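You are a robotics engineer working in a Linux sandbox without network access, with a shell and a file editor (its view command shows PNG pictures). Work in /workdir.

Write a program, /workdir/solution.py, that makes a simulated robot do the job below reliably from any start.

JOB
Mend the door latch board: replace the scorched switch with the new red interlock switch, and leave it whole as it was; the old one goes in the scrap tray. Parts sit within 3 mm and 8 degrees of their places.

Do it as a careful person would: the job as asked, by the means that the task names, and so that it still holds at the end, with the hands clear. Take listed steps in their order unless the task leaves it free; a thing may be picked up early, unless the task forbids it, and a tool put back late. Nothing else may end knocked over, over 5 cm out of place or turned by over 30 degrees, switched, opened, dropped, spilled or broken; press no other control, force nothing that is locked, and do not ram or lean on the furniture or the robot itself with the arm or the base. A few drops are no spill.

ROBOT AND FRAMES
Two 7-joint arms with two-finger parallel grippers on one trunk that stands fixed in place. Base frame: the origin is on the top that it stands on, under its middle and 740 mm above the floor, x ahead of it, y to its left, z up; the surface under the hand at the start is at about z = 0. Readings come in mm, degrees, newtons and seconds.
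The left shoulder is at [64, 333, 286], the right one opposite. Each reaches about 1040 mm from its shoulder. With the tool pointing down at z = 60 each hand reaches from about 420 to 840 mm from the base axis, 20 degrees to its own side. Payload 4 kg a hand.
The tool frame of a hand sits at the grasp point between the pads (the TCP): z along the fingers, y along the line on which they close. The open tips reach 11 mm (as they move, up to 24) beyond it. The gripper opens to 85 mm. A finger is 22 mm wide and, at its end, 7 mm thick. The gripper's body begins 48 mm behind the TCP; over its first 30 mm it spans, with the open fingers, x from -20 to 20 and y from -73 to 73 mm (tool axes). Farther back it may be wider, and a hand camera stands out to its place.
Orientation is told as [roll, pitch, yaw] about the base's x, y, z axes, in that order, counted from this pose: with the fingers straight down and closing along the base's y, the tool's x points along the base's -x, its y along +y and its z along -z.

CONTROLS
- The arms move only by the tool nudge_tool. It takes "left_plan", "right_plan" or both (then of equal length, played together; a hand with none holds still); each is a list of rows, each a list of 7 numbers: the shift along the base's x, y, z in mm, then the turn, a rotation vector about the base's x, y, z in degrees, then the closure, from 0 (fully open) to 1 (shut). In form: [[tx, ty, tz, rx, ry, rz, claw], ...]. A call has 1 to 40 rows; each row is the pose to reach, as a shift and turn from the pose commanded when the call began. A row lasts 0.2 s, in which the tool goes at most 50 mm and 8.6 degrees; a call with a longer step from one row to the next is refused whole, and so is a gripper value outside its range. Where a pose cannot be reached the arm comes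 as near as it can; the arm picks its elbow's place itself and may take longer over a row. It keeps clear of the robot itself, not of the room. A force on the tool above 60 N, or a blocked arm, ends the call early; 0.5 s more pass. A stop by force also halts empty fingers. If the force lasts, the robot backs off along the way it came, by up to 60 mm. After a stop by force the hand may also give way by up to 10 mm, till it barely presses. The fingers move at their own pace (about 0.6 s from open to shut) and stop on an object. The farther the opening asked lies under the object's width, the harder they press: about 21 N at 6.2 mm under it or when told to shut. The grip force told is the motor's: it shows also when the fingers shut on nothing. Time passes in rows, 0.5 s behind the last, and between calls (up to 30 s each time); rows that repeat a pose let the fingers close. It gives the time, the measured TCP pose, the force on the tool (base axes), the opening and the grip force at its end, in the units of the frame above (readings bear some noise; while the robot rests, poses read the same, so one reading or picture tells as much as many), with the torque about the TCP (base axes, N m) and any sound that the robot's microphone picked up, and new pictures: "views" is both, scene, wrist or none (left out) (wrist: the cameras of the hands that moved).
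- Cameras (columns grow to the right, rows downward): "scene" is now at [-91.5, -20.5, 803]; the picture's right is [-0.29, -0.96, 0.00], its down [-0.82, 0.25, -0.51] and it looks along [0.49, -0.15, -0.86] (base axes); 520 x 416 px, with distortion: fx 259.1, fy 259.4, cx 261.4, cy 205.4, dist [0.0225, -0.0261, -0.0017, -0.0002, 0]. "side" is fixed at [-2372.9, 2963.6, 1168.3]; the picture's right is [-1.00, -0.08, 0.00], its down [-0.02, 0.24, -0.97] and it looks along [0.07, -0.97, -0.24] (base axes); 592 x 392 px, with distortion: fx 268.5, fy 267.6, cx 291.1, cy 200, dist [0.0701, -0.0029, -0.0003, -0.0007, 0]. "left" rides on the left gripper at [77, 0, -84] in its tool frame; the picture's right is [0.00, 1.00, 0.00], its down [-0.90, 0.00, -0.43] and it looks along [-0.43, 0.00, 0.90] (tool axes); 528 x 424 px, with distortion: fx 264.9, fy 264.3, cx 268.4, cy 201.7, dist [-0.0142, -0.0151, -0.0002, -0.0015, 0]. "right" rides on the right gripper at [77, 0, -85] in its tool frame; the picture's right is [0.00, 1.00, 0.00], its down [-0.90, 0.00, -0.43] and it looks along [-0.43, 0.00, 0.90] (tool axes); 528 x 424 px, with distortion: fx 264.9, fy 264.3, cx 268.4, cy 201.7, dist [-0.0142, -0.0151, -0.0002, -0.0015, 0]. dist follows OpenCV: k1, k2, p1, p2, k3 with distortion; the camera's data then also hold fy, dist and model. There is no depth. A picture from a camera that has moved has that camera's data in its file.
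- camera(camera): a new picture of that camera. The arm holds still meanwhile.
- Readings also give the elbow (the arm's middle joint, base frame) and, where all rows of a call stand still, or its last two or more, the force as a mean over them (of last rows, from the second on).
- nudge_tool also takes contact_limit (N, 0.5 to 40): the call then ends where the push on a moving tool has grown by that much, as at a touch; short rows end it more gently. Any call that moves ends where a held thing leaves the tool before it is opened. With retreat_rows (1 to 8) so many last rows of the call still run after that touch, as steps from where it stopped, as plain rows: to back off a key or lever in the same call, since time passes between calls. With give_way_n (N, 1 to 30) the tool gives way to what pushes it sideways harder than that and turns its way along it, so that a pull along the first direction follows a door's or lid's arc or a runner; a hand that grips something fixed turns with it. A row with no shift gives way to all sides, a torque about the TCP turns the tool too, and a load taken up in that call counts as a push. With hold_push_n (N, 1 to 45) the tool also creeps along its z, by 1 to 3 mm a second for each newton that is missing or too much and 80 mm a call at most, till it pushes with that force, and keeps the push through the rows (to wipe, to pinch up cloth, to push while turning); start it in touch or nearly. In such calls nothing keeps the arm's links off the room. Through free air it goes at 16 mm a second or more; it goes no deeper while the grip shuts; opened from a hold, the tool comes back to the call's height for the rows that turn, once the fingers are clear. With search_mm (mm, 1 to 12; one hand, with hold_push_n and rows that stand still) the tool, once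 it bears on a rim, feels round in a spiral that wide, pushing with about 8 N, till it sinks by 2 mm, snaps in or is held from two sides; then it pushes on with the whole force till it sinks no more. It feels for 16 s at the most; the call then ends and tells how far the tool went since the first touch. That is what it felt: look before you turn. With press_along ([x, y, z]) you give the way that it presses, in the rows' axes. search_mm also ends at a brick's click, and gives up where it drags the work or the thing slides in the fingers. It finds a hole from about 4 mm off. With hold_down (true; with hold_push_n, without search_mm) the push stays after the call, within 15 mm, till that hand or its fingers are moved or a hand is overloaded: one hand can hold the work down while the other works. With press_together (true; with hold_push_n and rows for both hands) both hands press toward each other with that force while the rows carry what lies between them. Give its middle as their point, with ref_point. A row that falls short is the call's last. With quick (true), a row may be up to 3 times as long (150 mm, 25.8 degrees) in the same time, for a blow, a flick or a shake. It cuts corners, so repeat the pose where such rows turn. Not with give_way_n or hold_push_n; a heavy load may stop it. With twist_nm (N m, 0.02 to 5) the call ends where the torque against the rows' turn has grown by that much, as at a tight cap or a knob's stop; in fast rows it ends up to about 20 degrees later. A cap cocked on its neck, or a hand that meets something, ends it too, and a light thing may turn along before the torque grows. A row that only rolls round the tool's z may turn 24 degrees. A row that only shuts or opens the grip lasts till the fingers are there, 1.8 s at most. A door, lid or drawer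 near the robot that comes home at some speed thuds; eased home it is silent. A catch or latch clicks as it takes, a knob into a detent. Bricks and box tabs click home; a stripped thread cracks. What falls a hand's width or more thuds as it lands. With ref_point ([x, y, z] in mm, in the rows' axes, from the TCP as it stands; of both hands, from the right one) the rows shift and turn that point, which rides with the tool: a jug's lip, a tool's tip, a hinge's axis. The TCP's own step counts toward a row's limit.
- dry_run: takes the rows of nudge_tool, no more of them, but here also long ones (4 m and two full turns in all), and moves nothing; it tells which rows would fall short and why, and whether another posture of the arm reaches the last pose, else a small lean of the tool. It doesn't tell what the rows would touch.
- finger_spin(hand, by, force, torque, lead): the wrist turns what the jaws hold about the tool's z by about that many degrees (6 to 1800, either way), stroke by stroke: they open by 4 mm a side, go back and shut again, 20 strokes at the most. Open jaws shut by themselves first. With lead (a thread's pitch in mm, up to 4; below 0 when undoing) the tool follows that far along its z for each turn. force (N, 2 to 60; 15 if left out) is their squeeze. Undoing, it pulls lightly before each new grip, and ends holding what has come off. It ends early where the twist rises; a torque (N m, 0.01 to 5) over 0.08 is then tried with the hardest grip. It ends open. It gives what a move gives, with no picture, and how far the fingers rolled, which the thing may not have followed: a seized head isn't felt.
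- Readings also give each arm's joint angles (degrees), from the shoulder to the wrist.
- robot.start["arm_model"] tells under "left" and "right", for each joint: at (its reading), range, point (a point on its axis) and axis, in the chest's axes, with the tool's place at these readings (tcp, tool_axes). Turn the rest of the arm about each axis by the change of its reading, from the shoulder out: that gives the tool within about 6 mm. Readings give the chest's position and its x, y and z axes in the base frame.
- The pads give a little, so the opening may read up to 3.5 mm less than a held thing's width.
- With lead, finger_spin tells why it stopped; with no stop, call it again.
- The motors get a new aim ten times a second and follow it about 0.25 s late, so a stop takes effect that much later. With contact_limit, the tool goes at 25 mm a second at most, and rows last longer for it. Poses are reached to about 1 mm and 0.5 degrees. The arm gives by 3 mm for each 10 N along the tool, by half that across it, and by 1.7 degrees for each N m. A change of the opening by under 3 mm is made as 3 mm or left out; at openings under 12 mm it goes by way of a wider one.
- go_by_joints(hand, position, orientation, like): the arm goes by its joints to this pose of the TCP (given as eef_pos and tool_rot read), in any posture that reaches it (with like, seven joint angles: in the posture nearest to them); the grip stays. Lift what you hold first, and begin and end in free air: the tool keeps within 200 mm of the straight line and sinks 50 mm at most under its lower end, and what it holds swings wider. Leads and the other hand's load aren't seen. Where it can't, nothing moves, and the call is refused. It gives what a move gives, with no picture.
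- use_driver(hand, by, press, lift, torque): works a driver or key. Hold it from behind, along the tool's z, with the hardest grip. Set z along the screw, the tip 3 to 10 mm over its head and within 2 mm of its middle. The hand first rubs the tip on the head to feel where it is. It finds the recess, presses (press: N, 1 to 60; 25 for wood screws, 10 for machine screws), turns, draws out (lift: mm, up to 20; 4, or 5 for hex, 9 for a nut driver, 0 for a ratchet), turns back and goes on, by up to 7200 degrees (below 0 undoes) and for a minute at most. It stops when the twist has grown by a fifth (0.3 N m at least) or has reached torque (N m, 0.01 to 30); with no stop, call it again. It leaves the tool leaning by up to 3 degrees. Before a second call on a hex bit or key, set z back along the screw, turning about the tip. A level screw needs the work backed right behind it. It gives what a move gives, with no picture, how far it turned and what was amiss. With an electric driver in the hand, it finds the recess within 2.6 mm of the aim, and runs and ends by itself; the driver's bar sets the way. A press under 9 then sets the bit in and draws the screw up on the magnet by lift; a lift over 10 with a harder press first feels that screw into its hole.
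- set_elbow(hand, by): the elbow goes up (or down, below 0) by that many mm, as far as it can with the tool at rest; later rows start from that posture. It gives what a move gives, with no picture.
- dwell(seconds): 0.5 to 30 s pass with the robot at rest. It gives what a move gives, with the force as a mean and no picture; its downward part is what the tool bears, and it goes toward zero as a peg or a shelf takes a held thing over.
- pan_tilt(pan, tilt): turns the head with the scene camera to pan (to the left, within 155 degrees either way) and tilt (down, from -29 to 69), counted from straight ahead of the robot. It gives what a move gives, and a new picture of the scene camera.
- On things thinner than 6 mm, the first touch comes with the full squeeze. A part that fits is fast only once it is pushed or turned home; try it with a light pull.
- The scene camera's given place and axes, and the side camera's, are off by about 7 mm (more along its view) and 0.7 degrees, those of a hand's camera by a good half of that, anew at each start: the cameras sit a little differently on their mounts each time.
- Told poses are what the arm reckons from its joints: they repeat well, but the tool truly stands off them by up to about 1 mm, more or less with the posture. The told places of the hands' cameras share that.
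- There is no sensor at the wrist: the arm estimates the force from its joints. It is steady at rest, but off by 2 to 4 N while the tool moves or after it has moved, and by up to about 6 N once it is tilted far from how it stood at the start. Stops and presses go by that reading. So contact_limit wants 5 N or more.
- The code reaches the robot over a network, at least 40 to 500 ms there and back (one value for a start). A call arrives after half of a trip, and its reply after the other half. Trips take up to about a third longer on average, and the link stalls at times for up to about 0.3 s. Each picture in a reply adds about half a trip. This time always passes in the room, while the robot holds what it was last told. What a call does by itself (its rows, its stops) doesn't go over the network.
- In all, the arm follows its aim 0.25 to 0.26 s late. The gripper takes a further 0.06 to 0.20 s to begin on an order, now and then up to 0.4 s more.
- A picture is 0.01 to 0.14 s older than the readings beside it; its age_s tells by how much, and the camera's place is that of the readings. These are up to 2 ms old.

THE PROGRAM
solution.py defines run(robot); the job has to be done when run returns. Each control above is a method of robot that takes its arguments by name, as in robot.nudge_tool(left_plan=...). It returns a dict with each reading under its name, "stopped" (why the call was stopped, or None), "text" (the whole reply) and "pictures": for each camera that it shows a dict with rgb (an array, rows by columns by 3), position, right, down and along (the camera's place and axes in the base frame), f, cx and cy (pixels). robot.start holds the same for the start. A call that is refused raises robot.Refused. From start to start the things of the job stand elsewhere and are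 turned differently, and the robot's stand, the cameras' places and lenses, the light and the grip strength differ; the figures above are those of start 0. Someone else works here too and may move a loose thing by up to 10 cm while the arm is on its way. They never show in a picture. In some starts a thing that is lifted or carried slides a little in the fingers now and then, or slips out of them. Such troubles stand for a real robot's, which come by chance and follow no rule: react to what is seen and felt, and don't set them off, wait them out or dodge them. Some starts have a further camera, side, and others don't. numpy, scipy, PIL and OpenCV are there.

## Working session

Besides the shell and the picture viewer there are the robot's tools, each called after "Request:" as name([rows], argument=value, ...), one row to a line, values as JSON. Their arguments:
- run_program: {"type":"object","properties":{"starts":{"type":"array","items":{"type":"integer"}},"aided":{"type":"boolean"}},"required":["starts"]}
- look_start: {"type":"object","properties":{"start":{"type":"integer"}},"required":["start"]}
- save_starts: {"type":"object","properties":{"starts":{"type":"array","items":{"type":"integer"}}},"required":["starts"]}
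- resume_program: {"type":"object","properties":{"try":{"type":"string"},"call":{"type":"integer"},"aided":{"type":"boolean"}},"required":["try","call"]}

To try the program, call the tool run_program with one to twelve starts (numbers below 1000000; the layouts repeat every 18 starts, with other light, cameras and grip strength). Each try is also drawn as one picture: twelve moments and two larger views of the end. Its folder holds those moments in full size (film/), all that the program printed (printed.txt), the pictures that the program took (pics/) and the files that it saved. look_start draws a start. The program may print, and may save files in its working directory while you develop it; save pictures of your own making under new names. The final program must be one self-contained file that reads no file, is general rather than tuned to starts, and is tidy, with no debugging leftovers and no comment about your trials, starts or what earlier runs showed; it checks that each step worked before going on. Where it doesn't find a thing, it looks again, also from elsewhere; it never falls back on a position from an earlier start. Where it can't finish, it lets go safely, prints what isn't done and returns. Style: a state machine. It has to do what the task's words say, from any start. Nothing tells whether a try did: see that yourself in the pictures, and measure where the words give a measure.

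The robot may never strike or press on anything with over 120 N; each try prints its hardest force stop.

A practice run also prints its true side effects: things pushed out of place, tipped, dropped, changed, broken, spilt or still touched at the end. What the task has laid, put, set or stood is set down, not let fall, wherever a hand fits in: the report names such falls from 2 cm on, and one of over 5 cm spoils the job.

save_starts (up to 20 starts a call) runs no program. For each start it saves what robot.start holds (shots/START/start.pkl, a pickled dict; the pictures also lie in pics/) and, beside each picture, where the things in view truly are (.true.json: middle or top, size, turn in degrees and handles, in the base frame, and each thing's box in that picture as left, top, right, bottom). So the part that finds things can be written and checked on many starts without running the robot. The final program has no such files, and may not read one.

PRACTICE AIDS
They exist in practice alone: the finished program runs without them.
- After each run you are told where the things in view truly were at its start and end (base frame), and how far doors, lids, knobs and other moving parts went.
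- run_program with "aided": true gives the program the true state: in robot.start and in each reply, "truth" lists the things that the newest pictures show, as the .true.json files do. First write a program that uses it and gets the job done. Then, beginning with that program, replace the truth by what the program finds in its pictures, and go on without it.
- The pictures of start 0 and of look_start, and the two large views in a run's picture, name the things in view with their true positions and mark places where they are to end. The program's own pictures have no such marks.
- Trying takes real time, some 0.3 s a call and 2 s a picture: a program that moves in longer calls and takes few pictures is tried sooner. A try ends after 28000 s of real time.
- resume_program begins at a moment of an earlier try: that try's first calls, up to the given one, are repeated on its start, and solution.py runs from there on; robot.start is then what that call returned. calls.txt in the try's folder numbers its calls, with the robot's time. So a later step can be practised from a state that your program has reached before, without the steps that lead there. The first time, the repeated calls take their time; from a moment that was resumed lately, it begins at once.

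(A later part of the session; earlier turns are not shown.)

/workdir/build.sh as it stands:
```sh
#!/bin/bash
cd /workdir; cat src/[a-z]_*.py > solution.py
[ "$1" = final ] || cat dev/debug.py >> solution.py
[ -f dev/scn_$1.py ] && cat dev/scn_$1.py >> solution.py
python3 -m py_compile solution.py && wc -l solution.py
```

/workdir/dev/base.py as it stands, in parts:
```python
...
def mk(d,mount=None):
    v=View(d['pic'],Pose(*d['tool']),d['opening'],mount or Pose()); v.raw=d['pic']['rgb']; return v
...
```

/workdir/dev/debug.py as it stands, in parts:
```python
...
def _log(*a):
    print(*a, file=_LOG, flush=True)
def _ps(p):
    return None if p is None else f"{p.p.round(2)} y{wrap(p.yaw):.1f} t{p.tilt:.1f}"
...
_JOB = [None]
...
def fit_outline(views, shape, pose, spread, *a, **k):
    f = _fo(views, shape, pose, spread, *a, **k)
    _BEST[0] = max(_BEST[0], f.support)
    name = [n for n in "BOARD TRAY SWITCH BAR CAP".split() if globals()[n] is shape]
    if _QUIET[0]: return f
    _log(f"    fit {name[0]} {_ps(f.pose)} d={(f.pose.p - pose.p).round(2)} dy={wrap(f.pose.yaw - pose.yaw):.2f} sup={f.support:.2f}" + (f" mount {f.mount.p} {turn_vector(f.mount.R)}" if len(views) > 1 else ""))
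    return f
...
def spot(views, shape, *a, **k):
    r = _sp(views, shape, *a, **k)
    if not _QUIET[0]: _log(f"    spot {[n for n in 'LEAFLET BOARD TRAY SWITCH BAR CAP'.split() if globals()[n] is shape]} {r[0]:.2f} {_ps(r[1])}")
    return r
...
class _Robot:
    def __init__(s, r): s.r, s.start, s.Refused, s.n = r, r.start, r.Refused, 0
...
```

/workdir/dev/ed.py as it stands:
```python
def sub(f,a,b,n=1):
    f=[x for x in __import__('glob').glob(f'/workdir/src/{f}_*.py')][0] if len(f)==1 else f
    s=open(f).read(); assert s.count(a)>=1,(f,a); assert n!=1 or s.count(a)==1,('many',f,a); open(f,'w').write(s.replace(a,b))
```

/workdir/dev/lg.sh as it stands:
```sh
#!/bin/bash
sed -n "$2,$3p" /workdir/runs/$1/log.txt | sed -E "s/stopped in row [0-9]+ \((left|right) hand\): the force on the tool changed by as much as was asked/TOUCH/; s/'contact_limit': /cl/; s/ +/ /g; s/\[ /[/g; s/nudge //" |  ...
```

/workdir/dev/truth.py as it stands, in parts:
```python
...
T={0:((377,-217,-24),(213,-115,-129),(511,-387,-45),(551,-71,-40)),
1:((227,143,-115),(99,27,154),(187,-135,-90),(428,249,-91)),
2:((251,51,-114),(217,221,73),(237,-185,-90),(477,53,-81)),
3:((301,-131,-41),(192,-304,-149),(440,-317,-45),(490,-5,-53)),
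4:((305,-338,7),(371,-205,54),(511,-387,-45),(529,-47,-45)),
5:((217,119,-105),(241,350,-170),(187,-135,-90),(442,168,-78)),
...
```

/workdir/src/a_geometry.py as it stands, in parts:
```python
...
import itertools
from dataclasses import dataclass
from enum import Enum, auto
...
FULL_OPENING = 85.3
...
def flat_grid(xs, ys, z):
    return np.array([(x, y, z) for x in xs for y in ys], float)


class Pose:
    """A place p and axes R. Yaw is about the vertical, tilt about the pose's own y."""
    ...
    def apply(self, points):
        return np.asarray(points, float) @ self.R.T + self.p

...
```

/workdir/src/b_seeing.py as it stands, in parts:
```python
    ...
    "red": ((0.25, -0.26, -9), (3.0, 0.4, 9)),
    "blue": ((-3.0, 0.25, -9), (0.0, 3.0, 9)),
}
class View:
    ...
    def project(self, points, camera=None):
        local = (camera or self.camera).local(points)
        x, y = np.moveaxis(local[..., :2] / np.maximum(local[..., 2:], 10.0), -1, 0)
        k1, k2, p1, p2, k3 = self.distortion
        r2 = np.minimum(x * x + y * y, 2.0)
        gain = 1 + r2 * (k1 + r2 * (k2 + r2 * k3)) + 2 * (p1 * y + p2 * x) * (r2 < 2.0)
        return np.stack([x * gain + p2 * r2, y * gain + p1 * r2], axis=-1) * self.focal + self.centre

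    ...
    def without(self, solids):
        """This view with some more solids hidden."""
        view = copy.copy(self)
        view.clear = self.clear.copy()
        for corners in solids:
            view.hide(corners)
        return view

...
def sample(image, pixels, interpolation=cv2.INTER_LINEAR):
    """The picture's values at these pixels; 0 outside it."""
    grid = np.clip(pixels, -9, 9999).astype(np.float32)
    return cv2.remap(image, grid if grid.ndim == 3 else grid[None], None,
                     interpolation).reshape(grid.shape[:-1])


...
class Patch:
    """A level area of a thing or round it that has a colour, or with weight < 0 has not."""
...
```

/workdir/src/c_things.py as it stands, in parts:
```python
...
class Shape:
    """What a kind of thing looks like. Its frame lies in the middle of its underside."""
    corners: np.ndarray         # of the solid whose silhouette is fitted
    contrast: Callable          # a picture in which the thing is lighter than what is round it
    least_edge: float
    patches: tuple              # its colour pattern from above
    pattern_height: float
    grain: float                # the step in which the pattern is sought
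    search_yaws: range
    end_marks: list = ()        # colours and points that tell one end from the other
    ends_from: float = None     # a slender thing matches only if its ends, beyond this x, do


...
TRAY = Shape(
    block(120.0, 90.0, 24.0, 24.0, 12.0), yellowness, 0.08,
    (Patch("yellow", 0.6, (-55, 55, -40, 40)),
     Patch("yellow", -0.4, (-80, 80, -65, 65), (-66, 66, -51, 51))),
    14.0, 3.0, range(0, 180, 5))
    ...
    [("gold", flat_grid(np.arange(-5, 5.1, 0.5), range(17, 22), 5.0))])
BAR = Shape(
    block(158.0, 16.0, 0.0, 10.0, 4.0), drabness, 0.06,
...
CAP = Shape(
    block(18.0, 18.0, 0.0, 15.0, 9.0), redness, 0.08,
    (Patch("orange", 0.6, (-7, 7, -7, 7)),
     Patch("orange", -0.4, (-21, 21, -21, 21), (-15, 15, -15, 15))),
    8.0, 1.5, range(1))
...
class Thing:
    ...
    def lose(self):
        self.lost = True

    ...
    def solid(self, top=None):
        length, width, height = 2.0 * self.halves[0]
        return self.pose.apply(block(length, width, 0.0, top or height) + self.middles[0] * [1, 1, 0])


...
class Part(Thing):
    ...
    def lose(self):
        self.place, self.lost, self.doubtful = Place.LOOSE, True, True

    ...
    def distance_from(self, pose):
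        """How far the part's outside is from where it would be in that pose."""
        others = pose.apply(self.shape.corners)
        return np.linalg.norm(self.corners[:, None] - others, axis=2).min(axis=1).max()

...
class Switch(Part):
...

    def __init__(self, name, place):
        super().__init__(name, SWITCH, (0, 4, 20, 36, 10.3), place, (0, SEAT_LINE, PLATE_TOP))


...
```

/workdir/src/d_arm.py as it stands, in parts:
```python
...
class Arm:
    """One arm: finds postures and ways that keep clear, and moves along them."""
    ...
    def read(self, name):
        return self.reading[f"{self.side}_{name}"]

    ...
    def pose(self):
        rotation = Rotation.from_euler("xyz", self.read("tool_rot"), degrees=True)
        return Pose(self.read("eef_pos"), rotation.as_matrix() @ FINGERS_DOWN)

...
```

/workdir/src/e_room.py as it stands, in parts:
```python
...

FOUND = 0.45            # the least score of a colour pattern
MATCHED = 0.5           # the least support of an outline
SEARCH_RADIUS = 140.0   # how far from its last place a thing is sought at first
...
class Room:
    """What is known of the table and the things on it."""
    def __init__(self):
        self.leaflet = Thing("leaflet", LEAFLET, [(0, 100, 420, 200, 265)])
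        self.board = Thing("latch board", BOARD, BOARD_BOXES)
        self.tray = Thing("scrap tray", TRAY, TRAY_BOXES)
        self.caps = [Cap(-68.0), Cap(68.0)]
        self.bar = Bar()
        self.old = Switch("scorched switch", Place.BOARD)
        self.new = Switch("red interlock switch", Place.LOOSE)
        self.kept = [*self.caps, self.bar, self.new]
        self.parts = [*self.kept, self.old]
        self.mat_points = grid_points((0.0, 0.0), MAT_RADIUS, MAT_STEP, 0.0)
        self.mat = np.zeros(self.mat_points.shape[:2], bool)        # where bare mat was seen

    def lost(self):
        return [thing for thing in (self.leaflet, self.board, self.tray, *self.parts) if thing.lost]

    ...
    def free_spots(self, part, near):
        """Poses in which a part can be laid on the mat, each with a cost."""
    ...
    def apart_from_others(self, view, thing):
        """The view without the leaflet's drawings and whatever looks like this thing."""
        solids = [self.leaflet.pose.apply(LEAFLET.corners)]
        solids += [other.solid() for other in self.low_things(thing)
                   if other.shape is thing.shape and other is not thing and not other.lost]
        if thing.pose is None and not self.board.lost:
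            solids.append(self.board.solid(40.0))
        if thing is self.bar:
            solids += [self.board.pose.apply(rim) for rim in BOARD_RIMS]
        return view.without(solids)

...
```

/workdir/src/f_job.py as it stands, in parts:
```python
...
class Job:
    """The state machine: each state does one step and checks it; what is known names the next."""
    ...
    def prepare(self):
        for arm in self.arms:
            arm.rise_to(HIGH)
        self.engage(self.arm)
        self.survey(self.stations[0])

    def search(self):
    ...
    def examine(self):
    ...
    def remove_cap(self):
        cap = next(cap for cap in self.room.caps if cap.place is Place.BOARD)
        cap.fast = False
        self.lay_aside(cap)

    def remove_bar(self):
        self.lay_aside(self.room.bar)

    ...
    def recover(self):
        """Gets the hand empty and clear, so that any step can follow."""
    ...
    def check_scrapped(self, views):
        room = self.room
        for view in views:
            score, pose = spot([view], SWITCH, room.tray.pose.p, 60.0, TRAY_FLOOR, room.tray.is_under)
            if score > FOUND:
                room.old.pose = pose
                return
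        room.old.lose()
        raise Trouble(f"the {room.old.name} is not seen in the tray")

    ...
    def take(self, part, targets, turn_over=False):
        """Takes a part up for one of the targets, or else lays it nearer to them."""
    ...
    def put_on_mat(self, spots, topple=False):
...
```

View /workdir/view/a.png

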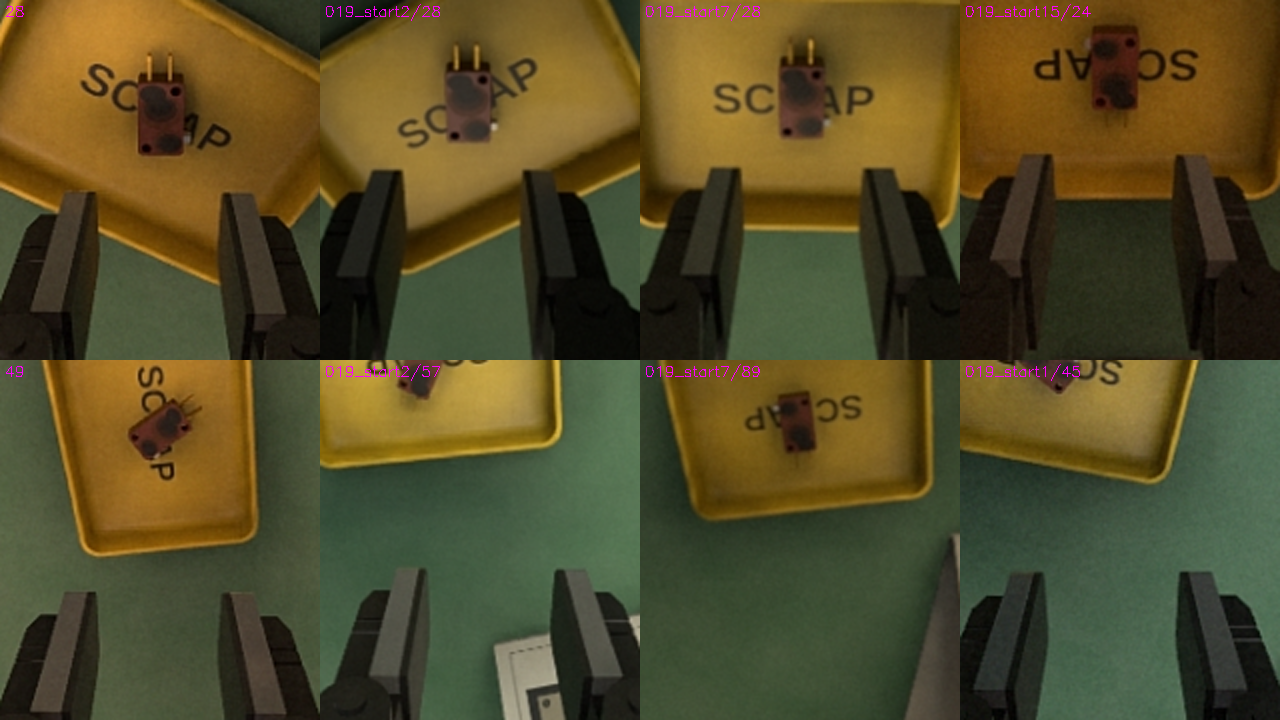

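```bash
cd /workdir && cat > dev/t13.py <<'EOF'
import sys; sys.argv=['x']
exec(open('dev/base.py').read())
import re
def views_in(run,a,b):
    on=False; out=[]
    for l in open(f'runs/{run}/log.txt'):
        if l.startswith('=='): on=l.split()[1]==a
        m=re.search(r'look v(\d+)',l)
        if on and m: out.append(int(m.group(1)))
    return out
def ld(run,n):
    d=pickle.load(open(f'runs/{run}/v{n:03d}.pkl','rb')); return d,mk(d,Pose(*d['mount']))
if __name__=='__main__':
  for s in (0,1,2,7,15,21,23,27):
    run=f'019_start{s}'; n=views_in(run,'scrap_old',0)[-1]; d,v=ld(run,n)
    p=Pose(*d['things']['scorched switch7']); tr=Pose(*d['things']['scrap tray2'])
    pts=p.apply(flat_grid(np.arange(-6,6.1,.5),np.arange(-12,12.1,.5),10.3))
    t=np.array([sample(v.tones[...,k].copy(),v.project(pts)) for k in range(3)])
    pts=tr.apply(flat_grid(np.arange(-45,45,2),[-28,-26,26,28],4))
    u=np.array([sample(v.tones[...,k].copy(),v.project(pts)) for k in range(3)])
    print(s,np.percentile(t,[5,30,50,95],axis=1).T.round(2).tolist(),' tray',np.percentile(u,[5,50,95],axis=1).T.round(2).tolist())
EOF
python3 dev/t13.py
```

```text
0 [[0.04, 0.19, 0.33, 0.54], [-0.19, -0.1, -0.06, 0.04], [-1.41, -1.18, -1.04, -0.84]]  tray [[0.14, 0.15, 0.17], [-1.02, -0.8, -0.69], [-0.15, 0.09, 0.31]]
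1 [[0.02, 0.22, 0.37, 0.54], [-0.21, -0.14, -0.09, 0.04], [-1.23, -1.02, -0.88, -0.66]]  tray [[0.15, 0.16, 0.19], [-1.11, -0.88, -0.7], [-0.1, 0.2, 0.35]]
2 [[0.02, 0.09, 0.18, 0.32], [-0.05, -0.01, 0.01, 0.05], [-0.55, -0.4, -0.34, -0.08]]  tray [[0.13, 0.14, 0.16], [-0.7, -0.59, -0.49], [0.08, 0.41, 0.5]]
7 [[0.01, 0.12, 0.23, 0.38], [-0.1, -0.04, -0.02, 0.04], [-0.95, -0.78, -0.64, -0.32]]  tray [[0.11, 0.13, 0.14], [-0.73, -0.68, -0.61], [-0.05, 0.26, 0.33]]
15 [[0.12, 0.32, 0.45, 0.66], [-0.35, -0.26, -0.22, -0.07], [-1.14, -1.0, -0.84, -0.56]]  tray [[0.14, 0.16, 0.19], [-1.37, -1.13, -1.01], [0.09, 0.19, 0.35]]
21 [[0.03, 0.17, 0.32, 0.47], [-0.2, -0.14, -0.09, 0.02], [-1.15, -0.96, -0.83, -0.5]]  tray [[0.12, 0.14, 0.17], [-1.06, -0.66, -0.52], [0.06, 0.28, 0.35]]
23 [[0.05, 0.23, 0.36, 0.48], [-0.15, -0.09, -0.05, 0.05], [-1.23, -1.12, -0.99, -0.76]]  tray [[0.14, 0.16, 0.2], [-1.09, -0.9, -0.8], [-0.17, -0.05, 0.1]]
27 [[0.08, 0.27, 0.4, 0.61], [-0.31, -0.17, -0.12, -0.01], [-1.76, -1.47, -1.1, -0.64]]  tray [[0.13, 0.14, 0.15], [-1.02, -0.82, -0.67], [-0.11, 0.3, 0.36]]
```

```bash
cd /workdir && python3 - <<'EOF'
exec(open('dev/ed.py').read())
sub('b','''    "blue": (''','''    "sooty": ((-0.03, -0.42, -9), (3.0, 0.3, 0.05)),
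    "blue": (''')
sub('c','''BAR = Shape(''','''SCORCHED = replace(
    SWITCH, contrast=drabness, end_marks=(),
    patches=(Patch("sooty", 0.38, (-7, 7, -13, 13)), Patch("red", 0.22, (-7, 7, -13, 13)),
             Patch("sooty", -0.4, (-17, 17, -23, 23), (-11, 11, -17, 17))))
BAR = Shape(''')
sub('a','import dataclass','import dataclass, replace')
sub('c','''    def __init__(self, name, place):
        super().__init__(name, SWITCH, (0''','''    def __init__(self, name, shape, place):
        super().__init__(name, shape, (0''')
sub('e','"scorched switch", Place','"scorched switch", SCORCHED, Place')
sub('e','"red interlock switch", Place','"red interlock switch", SWITCH, Place')
sub('e','''if other.shape is thing.shape and other is not thing and not other.lost]''','''if type(other) is type(thing) and other is not thing and not other.lost]''')
sub('f','spot([view], SWITCH, room.tray','spot([view], SCORCHED, room.tray')
sub('/workdir/dev/debug.py','BOARD TRAY SWITCH BAR CAP','BOARD TRAY SWITCH SCORCHED BAR CAP',2)
EOF
cat > dev/t14.py <<'EOF'
__name__='m'; exec(open('dev/t13.py').read())
def room_of(d):
    room=Room(); th=[room.leaflet,room.board,room.tray,*room.parts]
    for i,t in enumerate(th):
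        k=t.name+str(i)
        if k in d['things']: t.pose=Pose(*d['things'][k]); t.lost=False
    return room
for s in (0,1,2,7,15,21,23,27):
    run=f'019_start{s}'; out=[]
    for n in [views_in(run,'scrap_old',0)[-1],views_in(run,'inspect',0)[0]]:
        d,v=ld(run,n); room=room_of(d)
        sc,p=spot([v],SCORCHED,room.tray.pose.p,60,4,room.tray.is_under)
        f=fit_outline([v],SCORCHED,p,(5,5,0,0,0,8)); out.append((round(float(sc),2),round(f.support,2)))
    # empty tray, and everything else
    neg=[]
    for n in views_in(run,'remove_bar',0)[-2:]+views_in(run,'remove_cap',0)[:6]+views_in(run,'scrap_old',0)[-2:-1]+[1,2,3,4]:
        d,v=ld(run,n)
        if n<5: d=ld(run,9)[0]
        room=room_of(d); room.old.pose=room.board.pose@room.old.seat
        w=room.apart_from_others(v,room.old).without([room.old.solid()]+[(v.tool@Pose(*d['hold'][1:])).apply(SWITCH.corners)] if d['hold'] else [room.old.solid()])
        neg.append(round(float(spot([w],SCORCHED,room.board.pose.p,300,0)[0]),2))
    n=views_in(run,'scrap_old',0)[0]; d,v=ld(run,n); room=room_of(d)
    sc,p=spot([v],SCORCHED,room.board.pose.p,80,19); f=fit_outline([v],SCORCHED,p,(5,5,0,0,0,8))
    print(s,out,'on board',round(float(sc),2),round(f.support,2),room.old.distance_from(f.pose).round(1),'neg',neg)
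run='019_start7'
for n in views_in(run,'search',0)[:12]:
    d,v=ld(run,n); room=room_of(d); sc,p=spot([room.apart_from_others(v,room.old)],SCORCHED,room.tray.pose.p,300,0); print(n,v.tool.p,round(float(sc),2),p.p)
EOF
python3 dev/t14.py
```

```text
0 [(0.83, 0.71), (0.84, 0.73)] on board 0.73 0.93 3.8 neg [0.33, 0.33, 0.6, 0.35, 0.35, 0.39, 0.41, 0.43, 0.19, 0.45, 0.47, 0.38, 0.45]
1 [(0.84, 0.71), (0.76, 0.74)] on board 0.77 0.89 0.8 neg [0.31, 0.33, 0.33, 0.34, 0.35, 0.3, 0.36, 0.35, 0.16, 0.44, 0.47, 0.39, 0.39]
2 [(0.61, 0.57), (0.76, 0.79)] on board 0.77 0.99 2.9 neg [0.32, 0.4, 0.33, 0.38, 0.39, 0.41, 0.41, 0.42, 0.21, 0.38, 0.38, 0.39, 0.39]
7 [(0.76, 0.74), (0.75, 0.9)] on board 0.79 0.95 1.9 neg [0.31, 0.35, 0.4, 0.3, 0.42, 0.4, 0.31, 0.26, 0.24, 0.39, 0.43, 0.32, 0.39]
15 [(0.78, 0.76), (0.82, 0.71)] on board 0.83 0.97 0.6 neg [0.35, 0.42, 0.41, 0.38, 0.36, 0.36, 0.27, 0.27, 0.25, 0.36, 0.36, 0.38, 0.41]
21 [(0.82, 0.65), (0.79, 0.76)] on board 0.78 1.0 0.2 neg [0.38, 0.39, 0.38, 0.34, 0.4, 0.42, 0.32, 0.33, 0.24, 0.4, 0.38, 0.38, 0.38]
23 [(0.86, 0.56), (0.8, 0.73)] on board 0.86 0.89 0.8 neg [0.3, 0.35, 0.36, 0.35, 0.37, 0.39, 0.37, 0.37, 0.26, 0.4, 0.44, 0.35, 0.32]
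27 [(0.81, 0.78), (0.78, 0.87)] on board 0.79 0.98 0.5 neg [0.3, 0.31, 0.31, 0.4, 0.41, 0.39, 0.28, 0.3, 0.2, 0.45, 0.46, 0.39, 0.41]
29 [ 514.9 -387.2  229.3] 0.78 [ 515.89 -387.62    0.  ]
30 [ 515.1 -387.7  230.2] 0.67 [ 514.39 -387.62    0.  ]
31 [ 514.9 -387.8  230.3] 0.71 [ 515.89 -386.12    0.  ]
32 [ 514.6 -387.6  230. ] 0.75 [ 517.39 -387.62    0.  ]
33 [ 80.6 -80.  399.8] 0.43 [ 520.39 -387.62    0.  ]
34 [ 80.2 -79.5 399.7] 0.27 [ 353.89 -240.62    0.  ]
35 [ 80.3 -79.8 400.2] 0.0 [ 367.39 -192.62    0.  ]
36 [ 80.5 -80.  399.7] 0.33 [ 352.39 -239.12    0.  ]
37 [ 514.5 -386.9  230.6] 0.72 [ 517.39 -386.12    0.  ]
38 [ 514.2 -387.   230.2] 0.72 [ 514.39 -386.12    0.  ]
39 [ 514.2 -387.7  230.6] 0.7 [ 514.39 -387.62    0.  ]
40 [ 514.2 -387.8  229.4] 0.77 [ 515.89 -387.62    0.  ]
```

```bash
cd /workdir && python3 - <<'EOF'
exec(open('dev/ed.py').read())
sub('c','''    ends_from: float = None ''','''    least_score: float = 0.45   # of its colour pattern
    ends_from: float = None ''')
sub('c','contrast=drabness, end_marks=(),','contrast=drabness, end_marks=(), least_score=0.55,')
sub('e','''FOUND = 0.45            # the least score of a colour pattern
''','')
sub('e','score > FOUND','score > thing.shape.least_score')
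sub('f','score > FOUND','score > SCORCHED.least_score')
EOF
cat > dev/scn_upset.py <<'EOF'


# ---- practice scenario: a part is put wrong side up on the mat; the job has to set it right
_CASES = {0: ("cap", 1, 0), 1: ("cap", 2, 0), 2: ("new", 2, 0), 3: ("bar", 1, 0), 4: ("new", 1, 2), 5: ("cap", 1, 0), 6: ("new", 1, 0), 7: ("cap", 2, 0), 8: ("bar", 1, 0)}
_job_run = Job.run
def _upset(J):
    _JOB[0] = J; room = J.room
    key = int(round(abs(J.arms[0].pose.p[0]) * 10 + abs(J.arms[1].pose.p[1]) * 10))
    kind, n, grip = _CASES[key % len(_CASES)]
    _log("   CASE", kind, n, grip)
    J.prepare()
    while room.lost(): J.search()
    part = dict(cap=room.caps[0], new=room.new, bar=room.bar)[kind]
    if kind != "new": J.remove_cap()
    if kind == "bar": J.remove_cap(); J.remove_bar()
    for i in range(n):
        def wrongness(axes):
            if kind == "new" and grip == 0 and axes[2, 1] < -0.7: return 9
            return 5 + round(axes[2, 2])
        part.turns_to_upright = wrongness
        if kind == "new": part.grips = [Switch.grips[grip]]
        for attempt in range(3):
            try:
                spots = room.free_spots(part, part.centre)
                J.take(part, spots, True); J.put_on_mat(spots); break
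            except (Trouble, J.robot.Refused): J.troubles += 1; J.recover()
        del part.turns_to_upright
        part.__dict__.pop("grips", None)
        if i < n - 1: J.examine()
    _log("   UPSET DONE")
    J.prepare = lambda: None; J.troubles = 0
    part.lose()
    _job_run(J)
Job.run = _upset
EOF
cat > dev/scn_drop.py <<'EOF'


# ---- practice scenario: the load is let fall at random moments of the real job
_rows = Arm.run_rows
_DROPS = [3]; _RNG = [None]
def _dropping(arm, poses, **options):
    if _RNG[0] is None: _RNG[0] = np.random.default_rng(int(abs(arm.pose.p[0]) * 1000 + abs(arm.pose.p[1]) * 77))
    rng = _RNG[0]
    if arm.load and not options and _DROPS[0] and arm.opening < 40 and len(poses) > 1 and poses[0] is not poses[1] and rng.random() < 0.11:
        _DROPS[0] -= 1
        k = rng.integers(len(poses))
        _rows(arm, poses[:k + 1])
        part = arm.load; arm.load = None
        _log("   DROP", part.name, _ps(arm.pose))
        arm.claw = 1 - (arm.opening + 8) / FULL_OPENING
        rest = poses[k + 1:k + 4] if rng.random() < .7 else []
        _rows(arm, [arm.aim] * 2 + rest + [(rest or [arm.aim])[-1]] * 2)
        arm.load = part; arm.claw = 1.0
        return _rows(arm, [arm.aim] * 4)
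    return _rows(arm, poses, **options)
Arm.run_rows = _dropping
EOF
python3 - <<'EOF'
import pickle,glob
for s in range(18):
    try: d=pickle.load(open(f'/workdir/shots/{s}/start.pkl','rb'))
    except Exception as e: print(s,'-'); continue
    print(s,int(round(abs(d['left_eef_pos'][0])*10+abs(d['right_eef_pos'][1])*10))%9,end='; ')
EOF
./build.sh upset
```

```text
0 7; 1 4; 2 8; 3 1; 4 2; 5 2; 6 4; 7 0; 8 8; 9 2; 10 1; 11 4; 12 6; 13 0; 14 4; 15 3; 16 7; 17 6; 1800 solution.py
```

Request:
run_program(starts=[7,3,4,15,1,12], aided=true)

```text
start 7: the program crashed; ended at 143 s after 52 calls; force stops 0; side effects: lb cap0 is still touched; picture: runs/020_start7/film.png
truly, at the start (base frame, mm): latch board middle [365.0, -272.0, 24.0], turned -56.0 degrees; grey monitor switch middle [347.0, -237.0, 24.0], turned -56.0 degrees; red interlock switch middle [180.0, -230.0, 5.0], turned -8.0 degrees; blue sensing switch middle [392.0, -303.0, 24.0], turned -56.0 degrees; keeper bar middle [365.0, -272.0, 34.0], turned -56.0 degrees; retainer cap middle [327.0, -216.0, 47.0], turned -56.0 degrees; retainer cap middle [404.0, -328.0, 47.0], turned -56.0 degrees; scorched switch middle [369.0, -270.0, 24.0], turned -56.0 degrees; scrap top [511.0, -387.0, 4.0], turned -45.0 degrees; leaflet middle [481.0, -50.0, 133.0], turned -57.0 degrees; scrap tray middle [511.0, -387.0, 12.0], turned -45.0 degrees
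truly, at the end (base frame, mm): latch board middle [365.0, -272.0, 24.0], turned -56.0 degrees; grey monitor switch middle [347.0, -237.0, 24.0], turned -56.0 degrees; red interlock switch middle [180.0, -230.0, 5.0], turned -8.0 degrees; blue sensing switch middle [392.0, -303.0, 24.0], turned -56.0 degrees; keeper bar middle [365.0, -272.0, 34.0], turned -56.0 degrees; retainer cap middle [125.0, -159.0, 83.0], turned -30.0 degrees; retainer cap middle [404.0, -328.0, 47.0], turned -56.0 degrees; scorched switch middle [369.0, -270.0, 24.0], turned -56.0 degrees; scrap top [511.0, -387.0, 4.0], turned -45.0 degrees; leaflet middle [481.0, -50.0, 133.0], turned -57.0 degrees
^^^^^^^^^^^^^^^^^
        like=joints.tolist()))
        ^^^^^^^^^^^^^^^^^^^^^
  File "solution.py", line 1752, in call
    try: r = getattr(s.r, name)(**k)
             ~~~~~~~~~~~~~~~~~~^^^^^
           ~~~~~~~~~~~~^^
Refused: it found no way there; nothing moved

During handling of the above exception, another exception occurred:

Traceback (most recent call last):
  File "solution.py", line 1765, in run
    _run(_Robot(robot))
    ~~~~^^^^^^^^^^^^^^^
  File "solution.py", line 1686, in run
    Job(robot).run()
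    ~~~~~~~~~~~~~~^^
  File "solution.py", line 1792, in _upset
    except (Trouble, J.robot.Refused): J.troubles += 1; J.recover()
                                                        ~~~~~~~~~^^
  File "solution.py", line 1702, in g
    r = f(s, *a, **k)
  File "solution.py", line 1378, in recover
    self.put_on_mat(self.room.free_spots(arm.load, arm.pose.p))
    ~~~~~~~~~~~~~~~^^^^^^^^^^^^^^^^^^^^^^^^^^^^^^^^^^^^^^^^^^^^
  File "solution.py", line 1605, in put_on_mat
    target = self.carry_over(spots)
  File "solution.py", line 1589, in carry_over
    arm.travel((target @ putting).at_height(HOVER))
    ~~~~~~~~~~^^^^^^^^^^^^^^^^^^^^^^^^^^^^^^^^^^^^^
  File "solution.py", line 894, in travel
    self.catch_up(leg)
    ~~~~~~~~~~~~~^^^^^
  File "solution.py", line 908, in catch_up
    self.by_joints(joints, leg[-1])
    ~~~~~~~~~~~~~~^^^^^^^^^^^^^^^^^
  File "solution.py", line 877, in by_joints
    self.reading.update(self.robot.go_by_joints(
                        ~~~~~~~~~~~~~~~~~~~~~~~^
  File "solution.py", line 1752, in call
    try: r = getattr(s.r, name)(**k)
             ~~~~~~~~~~~~~~~~~~^^^^^
Refused: it found no way there; nothing moved

start 3: the program ran to its end; ended at 712 s after 342 calls; force stops 0; side effects: none; picture: runs/020_start3/film.png
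truly, at the start (base frame, mm): latch board middle [301.0, -131.0, 24.0], turned -41.0 degrees; grey monitor switch middle [274.0, -103.0, 24.0], turned -41.0 degrees; blue sensing switch middle [335.0, -155.0, 24.0], turned -41.0 degrees; keeper bar middle [301.0, -131.0, 34.0], turned -41.0 degrees; retainer cap middle [352.0, -176.0, 47.0], turned -41.0 degrees; scorched switch middle [305.0, -129.0, 24.0], turned -41.0 degrees; scrap top [440.0, -317.0, 4.0], turned -45.0 degrees; leaflet middle [490.0, -5.0, 133.0], turned -53.0 degrees; scrap tray middle [440.0, -317.0, 12.0], turned -45.0 degrees
truly, at the end (base frame, mm): latch board middle [301.0, -131.0, 24.0], turned -41.0 degrees; grey monitor switch middle [274.0, -103.0, 24.0], turned -41.0 degrees; red interlock switch middle [193.0, -304.0, 5.0], turned -147.0 degrees; blue sensing switch middle [335.0, -155.0, 24.0], turned -41.0 degrees; keeper bar middle [181.0, -11.0, 5.0], turned 30.0 degrees; retainer cap middle [54.0, -201.0, 8.0], turned -162.0 degrees; retainer cap middle [292.0, -256.0, 8.0], turned -60.0 degrees; scrap top [440.0, -317.0, 4.0], turned -45.0 degrees; scrap tray middle [440.0, -317.0, 12.0], turned -45.0 degrees; leaflet middle [490.0, -5.0, 133.0], turned -53.0 degrees
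SET_RIGHT: the retainer cap is not where it was
SET_RIGHT: the retainer cap had to be laid elsewhere first
FIT_SWITCH: the red interlock switch slipped out of the fingers
EXAMINE: it found no way there; nothing moved
EXAMINE: it found no way there; nothing moved
EXAMINE: it found no way there; nothing moved
EXAMINE: it found no way there; nothing moved
EXAMINE: it found no way there; nothing moved
EXAMINE: it found no way there; nothing moved
EXAMINE: it found no way there; nothing moved
EXAMINE: it found no way there; nothing moved
EXAMINE: it found no way there; nothing moved
Not done: the retainer cap is not on the board; the retainer cap is not on the board; the keeper bar is not on the board; the red interlock switch is not on the board

start 4: the program ran to its end; ended at 268 s after 135 calls; force stops 0; side effects: none; picture: runs/020_start4/film.png
truly, at the start (base frame, mm): latch board middle [305.0, -338.0, 24.0], turned 7.0 degrees; grey monitor switch middle [266.0, -338.0, 24.0], turned 7.0 degrees; red interlock switch middle [371.0, -205.0, 5.0], turned 54.0 degrees; blue sensing switch middle [346.0, -329.0, 24.0], turned 7.0 degrees; keeper bar middle [305.0, -338.0, 34.0], turned 7.0 degrees; retainer cap middle [373.0, -330.0, 47.0], turned 7.0 degrees; scorched switch middle [306.0, -333.0, 24.0], turned 7.0 degrees; scrap top [511.0, -387.0, 4.0], turned -45.0 degrees; leaflet middle [529.0, -47.0, 133.0], turned -45.0 degrees; scrap tray middle [511.0, -387.0, 12.0], turned -45.0 degrees
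truly, at the end (base frame, mm): latch board middle [305.0, -338.0, 24.0], turned 7.0 degrees; red interlock switch middle [-91.0, 195.0, 5.0], turned -120.0 degrees; keeper bar middle [305.0, -338.0, 34.0], turned 7.0 degrees; scrap top [511.0, -387.0, 4.0], turned -45.0 degrees
SET_RIGHT: the place meant for the red interlock switch is not free
RECOVER: the place meant for the red interlock switch is not free
RECOVER: the place meant for the red interlock switch is not free
RECOVER: the place meant for the red interlock switch is not free
RECOVER: the place meant for the red interlock switch is not free
RECOVER: the place meant for the red interlock switch is not free
RECOVER: the place meant for the red interlock switch is not free
RECOVER: the place meant for the red interlock switch is not free
RECOVER: the place meant for the red interlock switch is not free
RECOVER: the place meant for the red interlock switch is not free
Not done: the red interlock switch is not on the board; the scorched switch is not in the scrap tray

start 15: the program ran to its end; ended at 511 s after 241 calls; force stops 0; side effects: none; picture: runs/020_start15/film.png
truly, at the start (base frame, mm): latch board middle [227.0, -3.0, 24.0], turned -83.0 degrees; grey monitor switch middle [227.0, 36.0, 24.0], turned -83.0 degrees; red interlock switch middle [201.0, 232.0, 5.0], turned -25.0 degrees; blue sensing switch middle [236.0, -43.0, 24.0], turned -83.0 degrees; keeper bar middle [227.0, -3.0, 34.0], turned -83.0 degrees; retainer cap middle [220.0, 65.0, 47.0], turned -83.0 degrees; retainer cap middle [235.0, -70.0, 47.0], turned -83.0 degrees; scorched switch middle [232.0, -3.0, 24.0], turned -83.0 degrees; scrap top [237.0, -185.0, 4.0], turned -90.0 degrees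; leaflet middle [486.0, -3.0, 133.0], turned -89.0 degrees; scrap tray middle [237.0, -185.0, 12.0], turned -90.0 degrees
truly, at the end (base frame, mm): latch board middle [227.0, -3.0, 24.0], turned -83.0 degrees; grey monitor switch middle [227.0, 36.0, 24.0], turned -83.0 degrees; red interlock switch middle [231.0, -4.0, 24.0], turned -84.0 degrees; blue sensing switch middle [236.0, -43.0, 24.0], turned -83.0 degrees; keeper bar middle [227.0, -2.0, 34.0], turned -83.0 degrees; retainer cap middle [220.0, 65.0, 47.0], turned -84.0 degrees; retainer cap middle [235.0, -70.0, 47.0], turned -82.0 degrees; scorched switch middle [238.0, -187.0, 9.0], turned -91.0 degrees; scrap top [237.0, -185.0, 4.0], turned -90.0 degrees; scrap tray middle [237.0, -185.0, 12.0], turned -90.0 degrees; leaflet middle [486.0, -3.0, 133.0], turned -89.0 degrees
FIT_SWITCH: the red interlock switch has been moved
FIT_SWITCH: the red interlock switch has been moved
The latch board is mended.

start 1: the program ran to its end; ended at 415 s after 212 calls; force stops 0; side effects: none; picture: runs/020_start1/film.png
truly, at the start (base frame, mm): latch board middle [227.0, 143.0, 24.0], turned -115.0 degrees; grey monitor switch middle [246.0, 176.0, 24.0], turned -115.0 degrees; red interlock switch middle [99.0, 27.0, 5.0], turned 154.0 degrees; blue sensing switch middle [213.0, 103.0, 24.0], turned -115.0 degrees; keeper bar middle [227.0, 143.0, 34.0], turned -115.0 degrees; retainer cap middle [255.0, 205.0, 47.0], turned -115.0 degrees; retainer cap middle [198.0, 81.0, 47.0], turned -115.0 degrees; scorched switch middle [230.0, 140.0, 24.0], turned -115.0 degrees; scrap top [187.0, -135.0, 4.0], turned -90.0 degrees; leaflet middle [428.0, 249.0, 133.0], turned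 -91.0 degrees; scrap tray middle [187.0, -135.0, 12.0], turned -90.0 degrees
truly, at the end (base frame, mm): latch board middle [227.0, 143.0, 24.0], turned -115.0 degrees; grey monitor switch middle [247.0, 176.0, 24.0], turned -115.0 degrees; red interlock switch middle [230.0, 140.0, 24.0], turned -114.0 degrees; blue sensing switch middle [213.0, 103.0, 24.0], turned -115.0 degrees; keeper bar middle [227.0, 143.0, 34.0], turned -114.0 degrees; retainer cap middle [255.0, 205.0, 47.0], turned -113.0 degrees; retainer cap middle [198.0, 81.0, 47.0], turned -115.0 degrees; leaflet middle [428.0, 249.0, 133.0], turned -91.0 degrees; scrap tray middle [187.0, -135.0, 12.0], turned -90.0 degrees
The latch board is mended.

start 12: the program crashed; ended at 144 s after 44 calls; force stops 0; side effects: lb red is still touched; picture: runs/020_start12/film.png
truly, at the start (base frame, mm): latch board middle [185.0, 98.0, 24.0], turned -131.0 degrees; red interlock switch middle [230.0, -58.0, 5.0], turned -152.0 degrees; leaflet middle [497.0, 130.0, 133.0], turned -87.0 degrees; scrap tray middle [237.0, -185.0, 12.0], turned -90.0 degrees
truly, at the end (base frame, mm): latch board middle [185.0, 98.0, 24.0], turned -131.0 degrees; grey monitor switch middle [214.0, 124.0, 24.0], turned -131.0 degrees; red interlock switch middle [157.0, -24.0, 80.0], turned -43.0 degrees; blue sensing switch middle [161.0, 64.0, 24.0], turned -131.0 degrees; keeper bar middle [185.0, 98.0, 34.0], turned -131.0 degrees; retainer cap middle [140.0, 47.0, 47.0], turned -131.0 degrees; scorched switch middle [188.0, 94.0, 24.0], turned -131.0 degrees; scrap top [237.0, -185.0, 4.0], turned -90.0 degrees; scrap tray middle [237.0, -185.0, 12.0], turned -90.0 degrees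; leaflet middle [497.0, 130.0, 133.0], turned -87.0 degrees
Traceback (most recent call last):
  File "solution.py", line 1791, in _upset
    J.take(part, spots, True); J.put_on_mat(spots); break
                               ~~~~~~~~~~~~^^^^^^^
  File "solution.py", line 1605, in put_on_mat
    target = self.carry_over(spots)
  File "solution.py", line 1589, in carry_over
    arm.travel((target @ putting).at_height(HOVER))
    ~~~~~~~~~~^^^^^^^^^^^^^^^^^^^^^^^^^^^^^^^^^^^^^
  File "solution.py", line 888, in travel
    poses = self.route(self.polar(self.aim, self.roll),
  File "solution.py", line 834, in route
    raise Trouble(f"the {self.side} hand finds no clear way")
<run_path>.Trouble: the right hand finds no clear way

During handling of the above exception, another exception occurred:

Traceback (most recent call last):
  File "solution.py", line 1765, in run
    _run(_Robot(robot))
    ~~~~^^^^^^^^^^^^^^^
  File "solution.py", line 1686, in run
    Job(robot).run()
    ~~~~~~~~~~~~~~^^
  File "solution.py", line 1792, in _upset
    except (Trouble, J.robot.Refused): J.troubles += 1; J.recover()
                                                        ~~~~~~~~~^^
  File "solution.py", line 1702, in g
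    r = f(s, *a, **k)
  File "solution.py", line 1378, in recover
    self.put_on_mat(self.room.free_spots(arm.load, arm.pose.p))
    ~~~~~~~~~~~~~~~^^^^^^^^^^^^^^^^^^^^^^^^^^^^^^^^^^^^^^^^^^^^
  File "solution.py", line 1605, in put_on_mat
    target = self.carry_over(spots)
  File "solution.py", line 1589, in carry_over
    arm.travel((target @ putting).at_height(HOVER))
    ~~~~~~~~~~^^^^^^^^^^^^^^^^^^^^^^^^^^^^^^^^^^^^^
  File "solution.py", line 894, in travel
    self.catch_up(leg)
    ~~~~~~~~~~~~~^^^^^
  File "solution.py", line 907, in catch_up
    raise Trouble(f"the {self.side} arm got stuck on its way")
<run_path>.Trouble: the right arm got stuck on its way
```

```bash
cd /workdir && for s in 7 12; do echo "=== $s"; n=$(wc -l < runs/020_start$s/log.txt); dev/lg.sh 020_start$s $((n-22)) $n 200; done; echo === 3; grep -nE "EXAM|!!|==|UPSET|REFUSED" runs/020_start3/log.txt | cut -c1-200 | head -40
```

```text
=== 7
 #34 l n=5 d=[-0.2 0. -42.6] -> [293.7 -157.6 57.2] [0.1 0.3 0.3] F=[-0.6 0.4 1.2] o=17.7 
 #35 l n=19 d=[0.2 0.1 -37. ] {cl7.0} -> [294. -157.9 27.5] [0.1 0.3 0.3] F=[-1.2 1. 0.4] o=17.7 TOUCH; the commanded pose now lies on the row's line, as far along as the tool got 
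 #36 l n=4 d=[0. 0. 0.] -> [294.1 -158. 27.5] [0.1 0.3 0.3] F=[-0.9 0.8 -0.2] o=29.9 
 #37 l n=8 d=[0. 0. 72.5] -> [294.2 -157.2 100.4] [0. 0.3 0.3] F=[-0.2 -0.1 0.6] o=29.9 
 look v012 left [294.2 -157.2 100.4] y0.3 t0.3
 fit CAP [294.9 -157.93 0. ] y-60.0 t-0.0 d=[0.97 0.08 0. ] dy=0.00 sup=0.91
 #39 l n=4 d=[-14.2 -0.2 -0.1] -> [280.7 -157. 99.8] [-0.1 -28. -0.2] F=[1.3 -1.8 -1. ] o=29.9 
 #40 l n=4 d=[0. 0. 0.] -> [279.8 -157.2 99.7] [-0.1 -28. -0.3] F=[0.7 -1.4 0.1] o=27.3 
 look v013 left [279.8 -157.2 99.7] y-0.3 t-28.0
 fit CAP [295.17 -158.16 0. ] y-60.0 t-0.0 d=[0.28 -0.22 0. ] dy=0.00 sup=0.97
 #42 l n=2 d=[0.1 -0.6 -50.2] -> [280.1 -158. 49.3] [0.1 -28. 0.2] F=[0.1 -1.2 -1.4] o=27.3 
 look v014 left [280.1 -158. 49.3] y0.2 t-28.0
 fit CAP [295.58 -158.23 0. ] y-60.0 t-0.0 d=[0.41 -0.07 0. ] dy=0.00 sup=1.00
 #44 l n=7 d=[0.4 -0.1 -19.9] {cl7.0} -> [280.4 -158.4 30.1] [0. -28. 0.2] F=[1. 0.2 0.8] o=26.8 
 #45 l n=4 d=[0. 0. 0.] -> [280.3 -158.3 30. ] [0. -28. 0.2] F=[1. 0. 0.4] o=17.7 
 #46 l n=4 d=[0. 0. 6.] {cl35.0} -> [280.2 -157.7 35.6] [0. -28. 0.2] F=[0.7 -0.7 -2. ] o=17.7 
 #47 l n=7 d=[0. 0. 64.2] -> [280. -158.1 99.9] [0. -27.9 0.2] F=[0.9 -0.9 -1.4] o=17.7 
 #48 l n=15 d=[-154.1 19.7 0. ] -> [138.4 -142.2 97.7] [-1. 52.1 53. ] F=[0.3 1.3 0.7] o=17.7 stopped in row 15 (left hand): the arm was blocked (upper arm on something outside); the commanded pose is
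 #49 go_by_joints REFUSED it found no way there; nothing moved
== recover t=139.5 cpu=89
 #50 l n=1 d=[0. 0. 2.3] -> [139.4 -142.9 99.8] [-0.9 52.2 53.1] F=[-0.1 0.4 0.2] o=17.7 
 #51 l n=2 d=[-28. -1. 0.1] -> [135.1 -143.3 99.5] [-2. 52.2 51.7] F=[0.7 0.9 0.5] o=17.7 stopped in row 1 (left hand): the arm was blocked; the commanded pose is now the measured one 
 #52 go_by_joints REFUSED it found no way there; nothing moved
=== 12
== recover t=92.7 cpu=27
 #31 r n=4 d=[0. 0. 0.] -> [232.7 -60.2 28. ] [0.3 -28. 114.8] F=[-0.1 1.5 -0.5] o=20.1 
 #32 r n=8 d=[0. 0. 71.7] -> [232.3 -60.5 100. ] [0.1 -28. 114.8] F=[0.1 -0.1 -2.4] o=20.1 
 #33 r n=1 d=[0.1 -0.2 0. ] -> [232.1 -60.5 99.9] [0.1 -28.1 114.8] F=[0.3 -0.4 -2.1] o=20.1 
 #34 r n=4 d=[0. 0. 0.] -> [232.1 -60.5 99.9] [0.1 -28.1 114.8] F=[0.3 -0.4 -2.2] o=26.1 
 look v011 right [232.1 -60.5 99.9] y114.8 t-28.1
 fit SWITCH [228.44 -51.6 0. ] y-155.2 t-0.0 d=[0. 0. 0.] dy=0.00 sup=0.00
 spot ['SWITCH'] 1.00 [204.44 -5.1 0. ] y20.0 t-0.0
 fit SWITCH [206.08 -7.93 0. ] y-159.8 t-0.0 d=[1.64 -2.83 0. ] dy=0.19 sup=0.62
 #36 r n=2 d=[-22.8 43.3 0.1] -> [209.4 -16.7 100.5] [-0.1 -27.9 110.2] F=[0.6 -0.7 0.2] o=26.1 
 look v012 right [209.4 -16.7 100.5] y110.2 t-27.9
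 fit SWITCH [206.33 -8.64 0. ] y-156.9 t-0.0 d=[0.26 -0.71 0. ] dy=2.90 sup=0.57
 #38 r n=2 d=[0.8 -0.7 -51.6] -> [210.3 -18.2 47.7] [-0.3 -28.1 113.2] F=[0.8 1.3 0.5] o=26.1 
 look v013 right [210.3 -18.2 47.7] y113.1 t-28.1
 fit SWITCH [206.15 -7.34 0. ] y-155.6 t-0.0 d=[-0.19 1.3 0. ] dy=1.32 sup=0.60
 #40 r n=7 d=[0. 1.5 -19.8] {cl7.0} -> [209.9 -16.3 28.9] [-0.2 -28. 114.3] F=[2.2 0.3 -0.4] o=26.1 
 #41 r n=4 d=[0. 0. 0.] -> [210. -16.3 29. ] [-0.2 -28. 114.3] F=[2.3 0.5 -0.4] o=15.9 
 #42 r n=3 d=[0. 0. 6.] {cl35.0} -> [209.9 -16.4 34.6] [-0.2 -28. 114.3] F=[2.1 -0.2 -0.8] o=15.9 
 #43 r n=7 d=[0. 0. 65.3] -> [211.1 -16.5 100.3] [-0.3 -28. 114.4] F=[1.3 0.3 0.2] o=15.9 
!! the right hand finds no clear way
== recover t=129.2 cpu=47
 #44 r n=20 d=[-76.6 -23.7 0. ] -> [145.3 -35.4 100. ] [0. 19. -132.9] F=[0.3 0.7 0.4] o=15.9 
!! the right arm got stuck on its way
=== 3
2:== prepare t=0.0 cpu=1
29:== remove_cap t=23.2 cpu=15
75:  #49 go_by_joints REFUSED it found no way there; nothing moved
79:!! the retainer cap found no footing
80:== recover t=129.3 cpu=88
100:!! the retainer cap is not where it was
101:== recover t=185.2 cpu=117
117:  #81 go_by_joints REFUSED it found no way there; nothing moved
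120:!! the retainer cap slipped out of the fingers
121:== recover t=232.9 cpu=137
124:== examine t=236.0 cpu=137
134:    EXAM v025 retainer cap c=[ 129.8 -214.3    8.9] up=[-0. -1. -0.] LOOSE sup=0.71 truth c=[129.0, -215.0, 9.0] tilt=90 err=1.1
149:!! the retainer cap slipped out of the fingers
150:== recover t=279.7 cpu=141
159:!! the retainer cap is not where it was
160:== recover t=292.6 cpu=142
168:!! the retainer cap is not where it was
169:== recover t=298.1 cpu=143
171:   UPSET DONE
172:== search t=300.1 cpu=143
178:== examine t=310.0 cpu=144
190:    EXAM v034 retainer cap c=[ 117.7 -172.1    7.5] up=[ 0.  0. -1.] LOOSE sup=0.87 truth c=[117.0, -172.0, 8.0] tilt=180 err=0.9
191:== set_right t=329.4 cpu=145
199:!! the retainer cap is not where it was
200:== recover t=345.6 cpu=155
203:== search t=349.2 cpu=155
207:== examine t=351.1 cpu=155
215:    EXAM v039 retainer cap c=[  72.6 -243.5    7.5] up=[-0. -0. -1.] LOOSE sup=0.91 truth c=[72.0, -244.0, 8.0] tilt=180 err=0.9
216:== set_right t=366.6 cpu=157
237:== examine t=412.0 cpu=163
250:    EXAM v047 retainer cap c=[  54.5 -182.7    8.9] up=[-0.  1. -0.] LOOSE sup=0.80 truth c=[54.0, -183.0, 9.0] tilt=90 err=0.5
251:== set_right t=434.6 cpu=166
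271:!! the retainer cap had to be laid elsewhere first
272:== recover t=476.1 cpu=172
274:== examine t=477.8 cpu=172
285:    EXAM v055 retainer cap c=[  -5.3 -182.6    8.9] up=[-0. -1.  0.] LOOSE sup=0.88 truth c=[-6.0, -183.0, 9.0] tilt=90 err=0.8
286:== set_right t=493.0 cpu=175
288:  #207 go_by_joints REFUSED it found no way there; nothing moved
307:== examine t=528.9 cpu=177
320:    EXAM v063 retainer cap c=[  54.5 -200.9    7.5] up=[0. 0. 1.] LOOSE sup=0.91 truth c=[54.0, -201.0, 8.0] tilt=0 err=0.7
```

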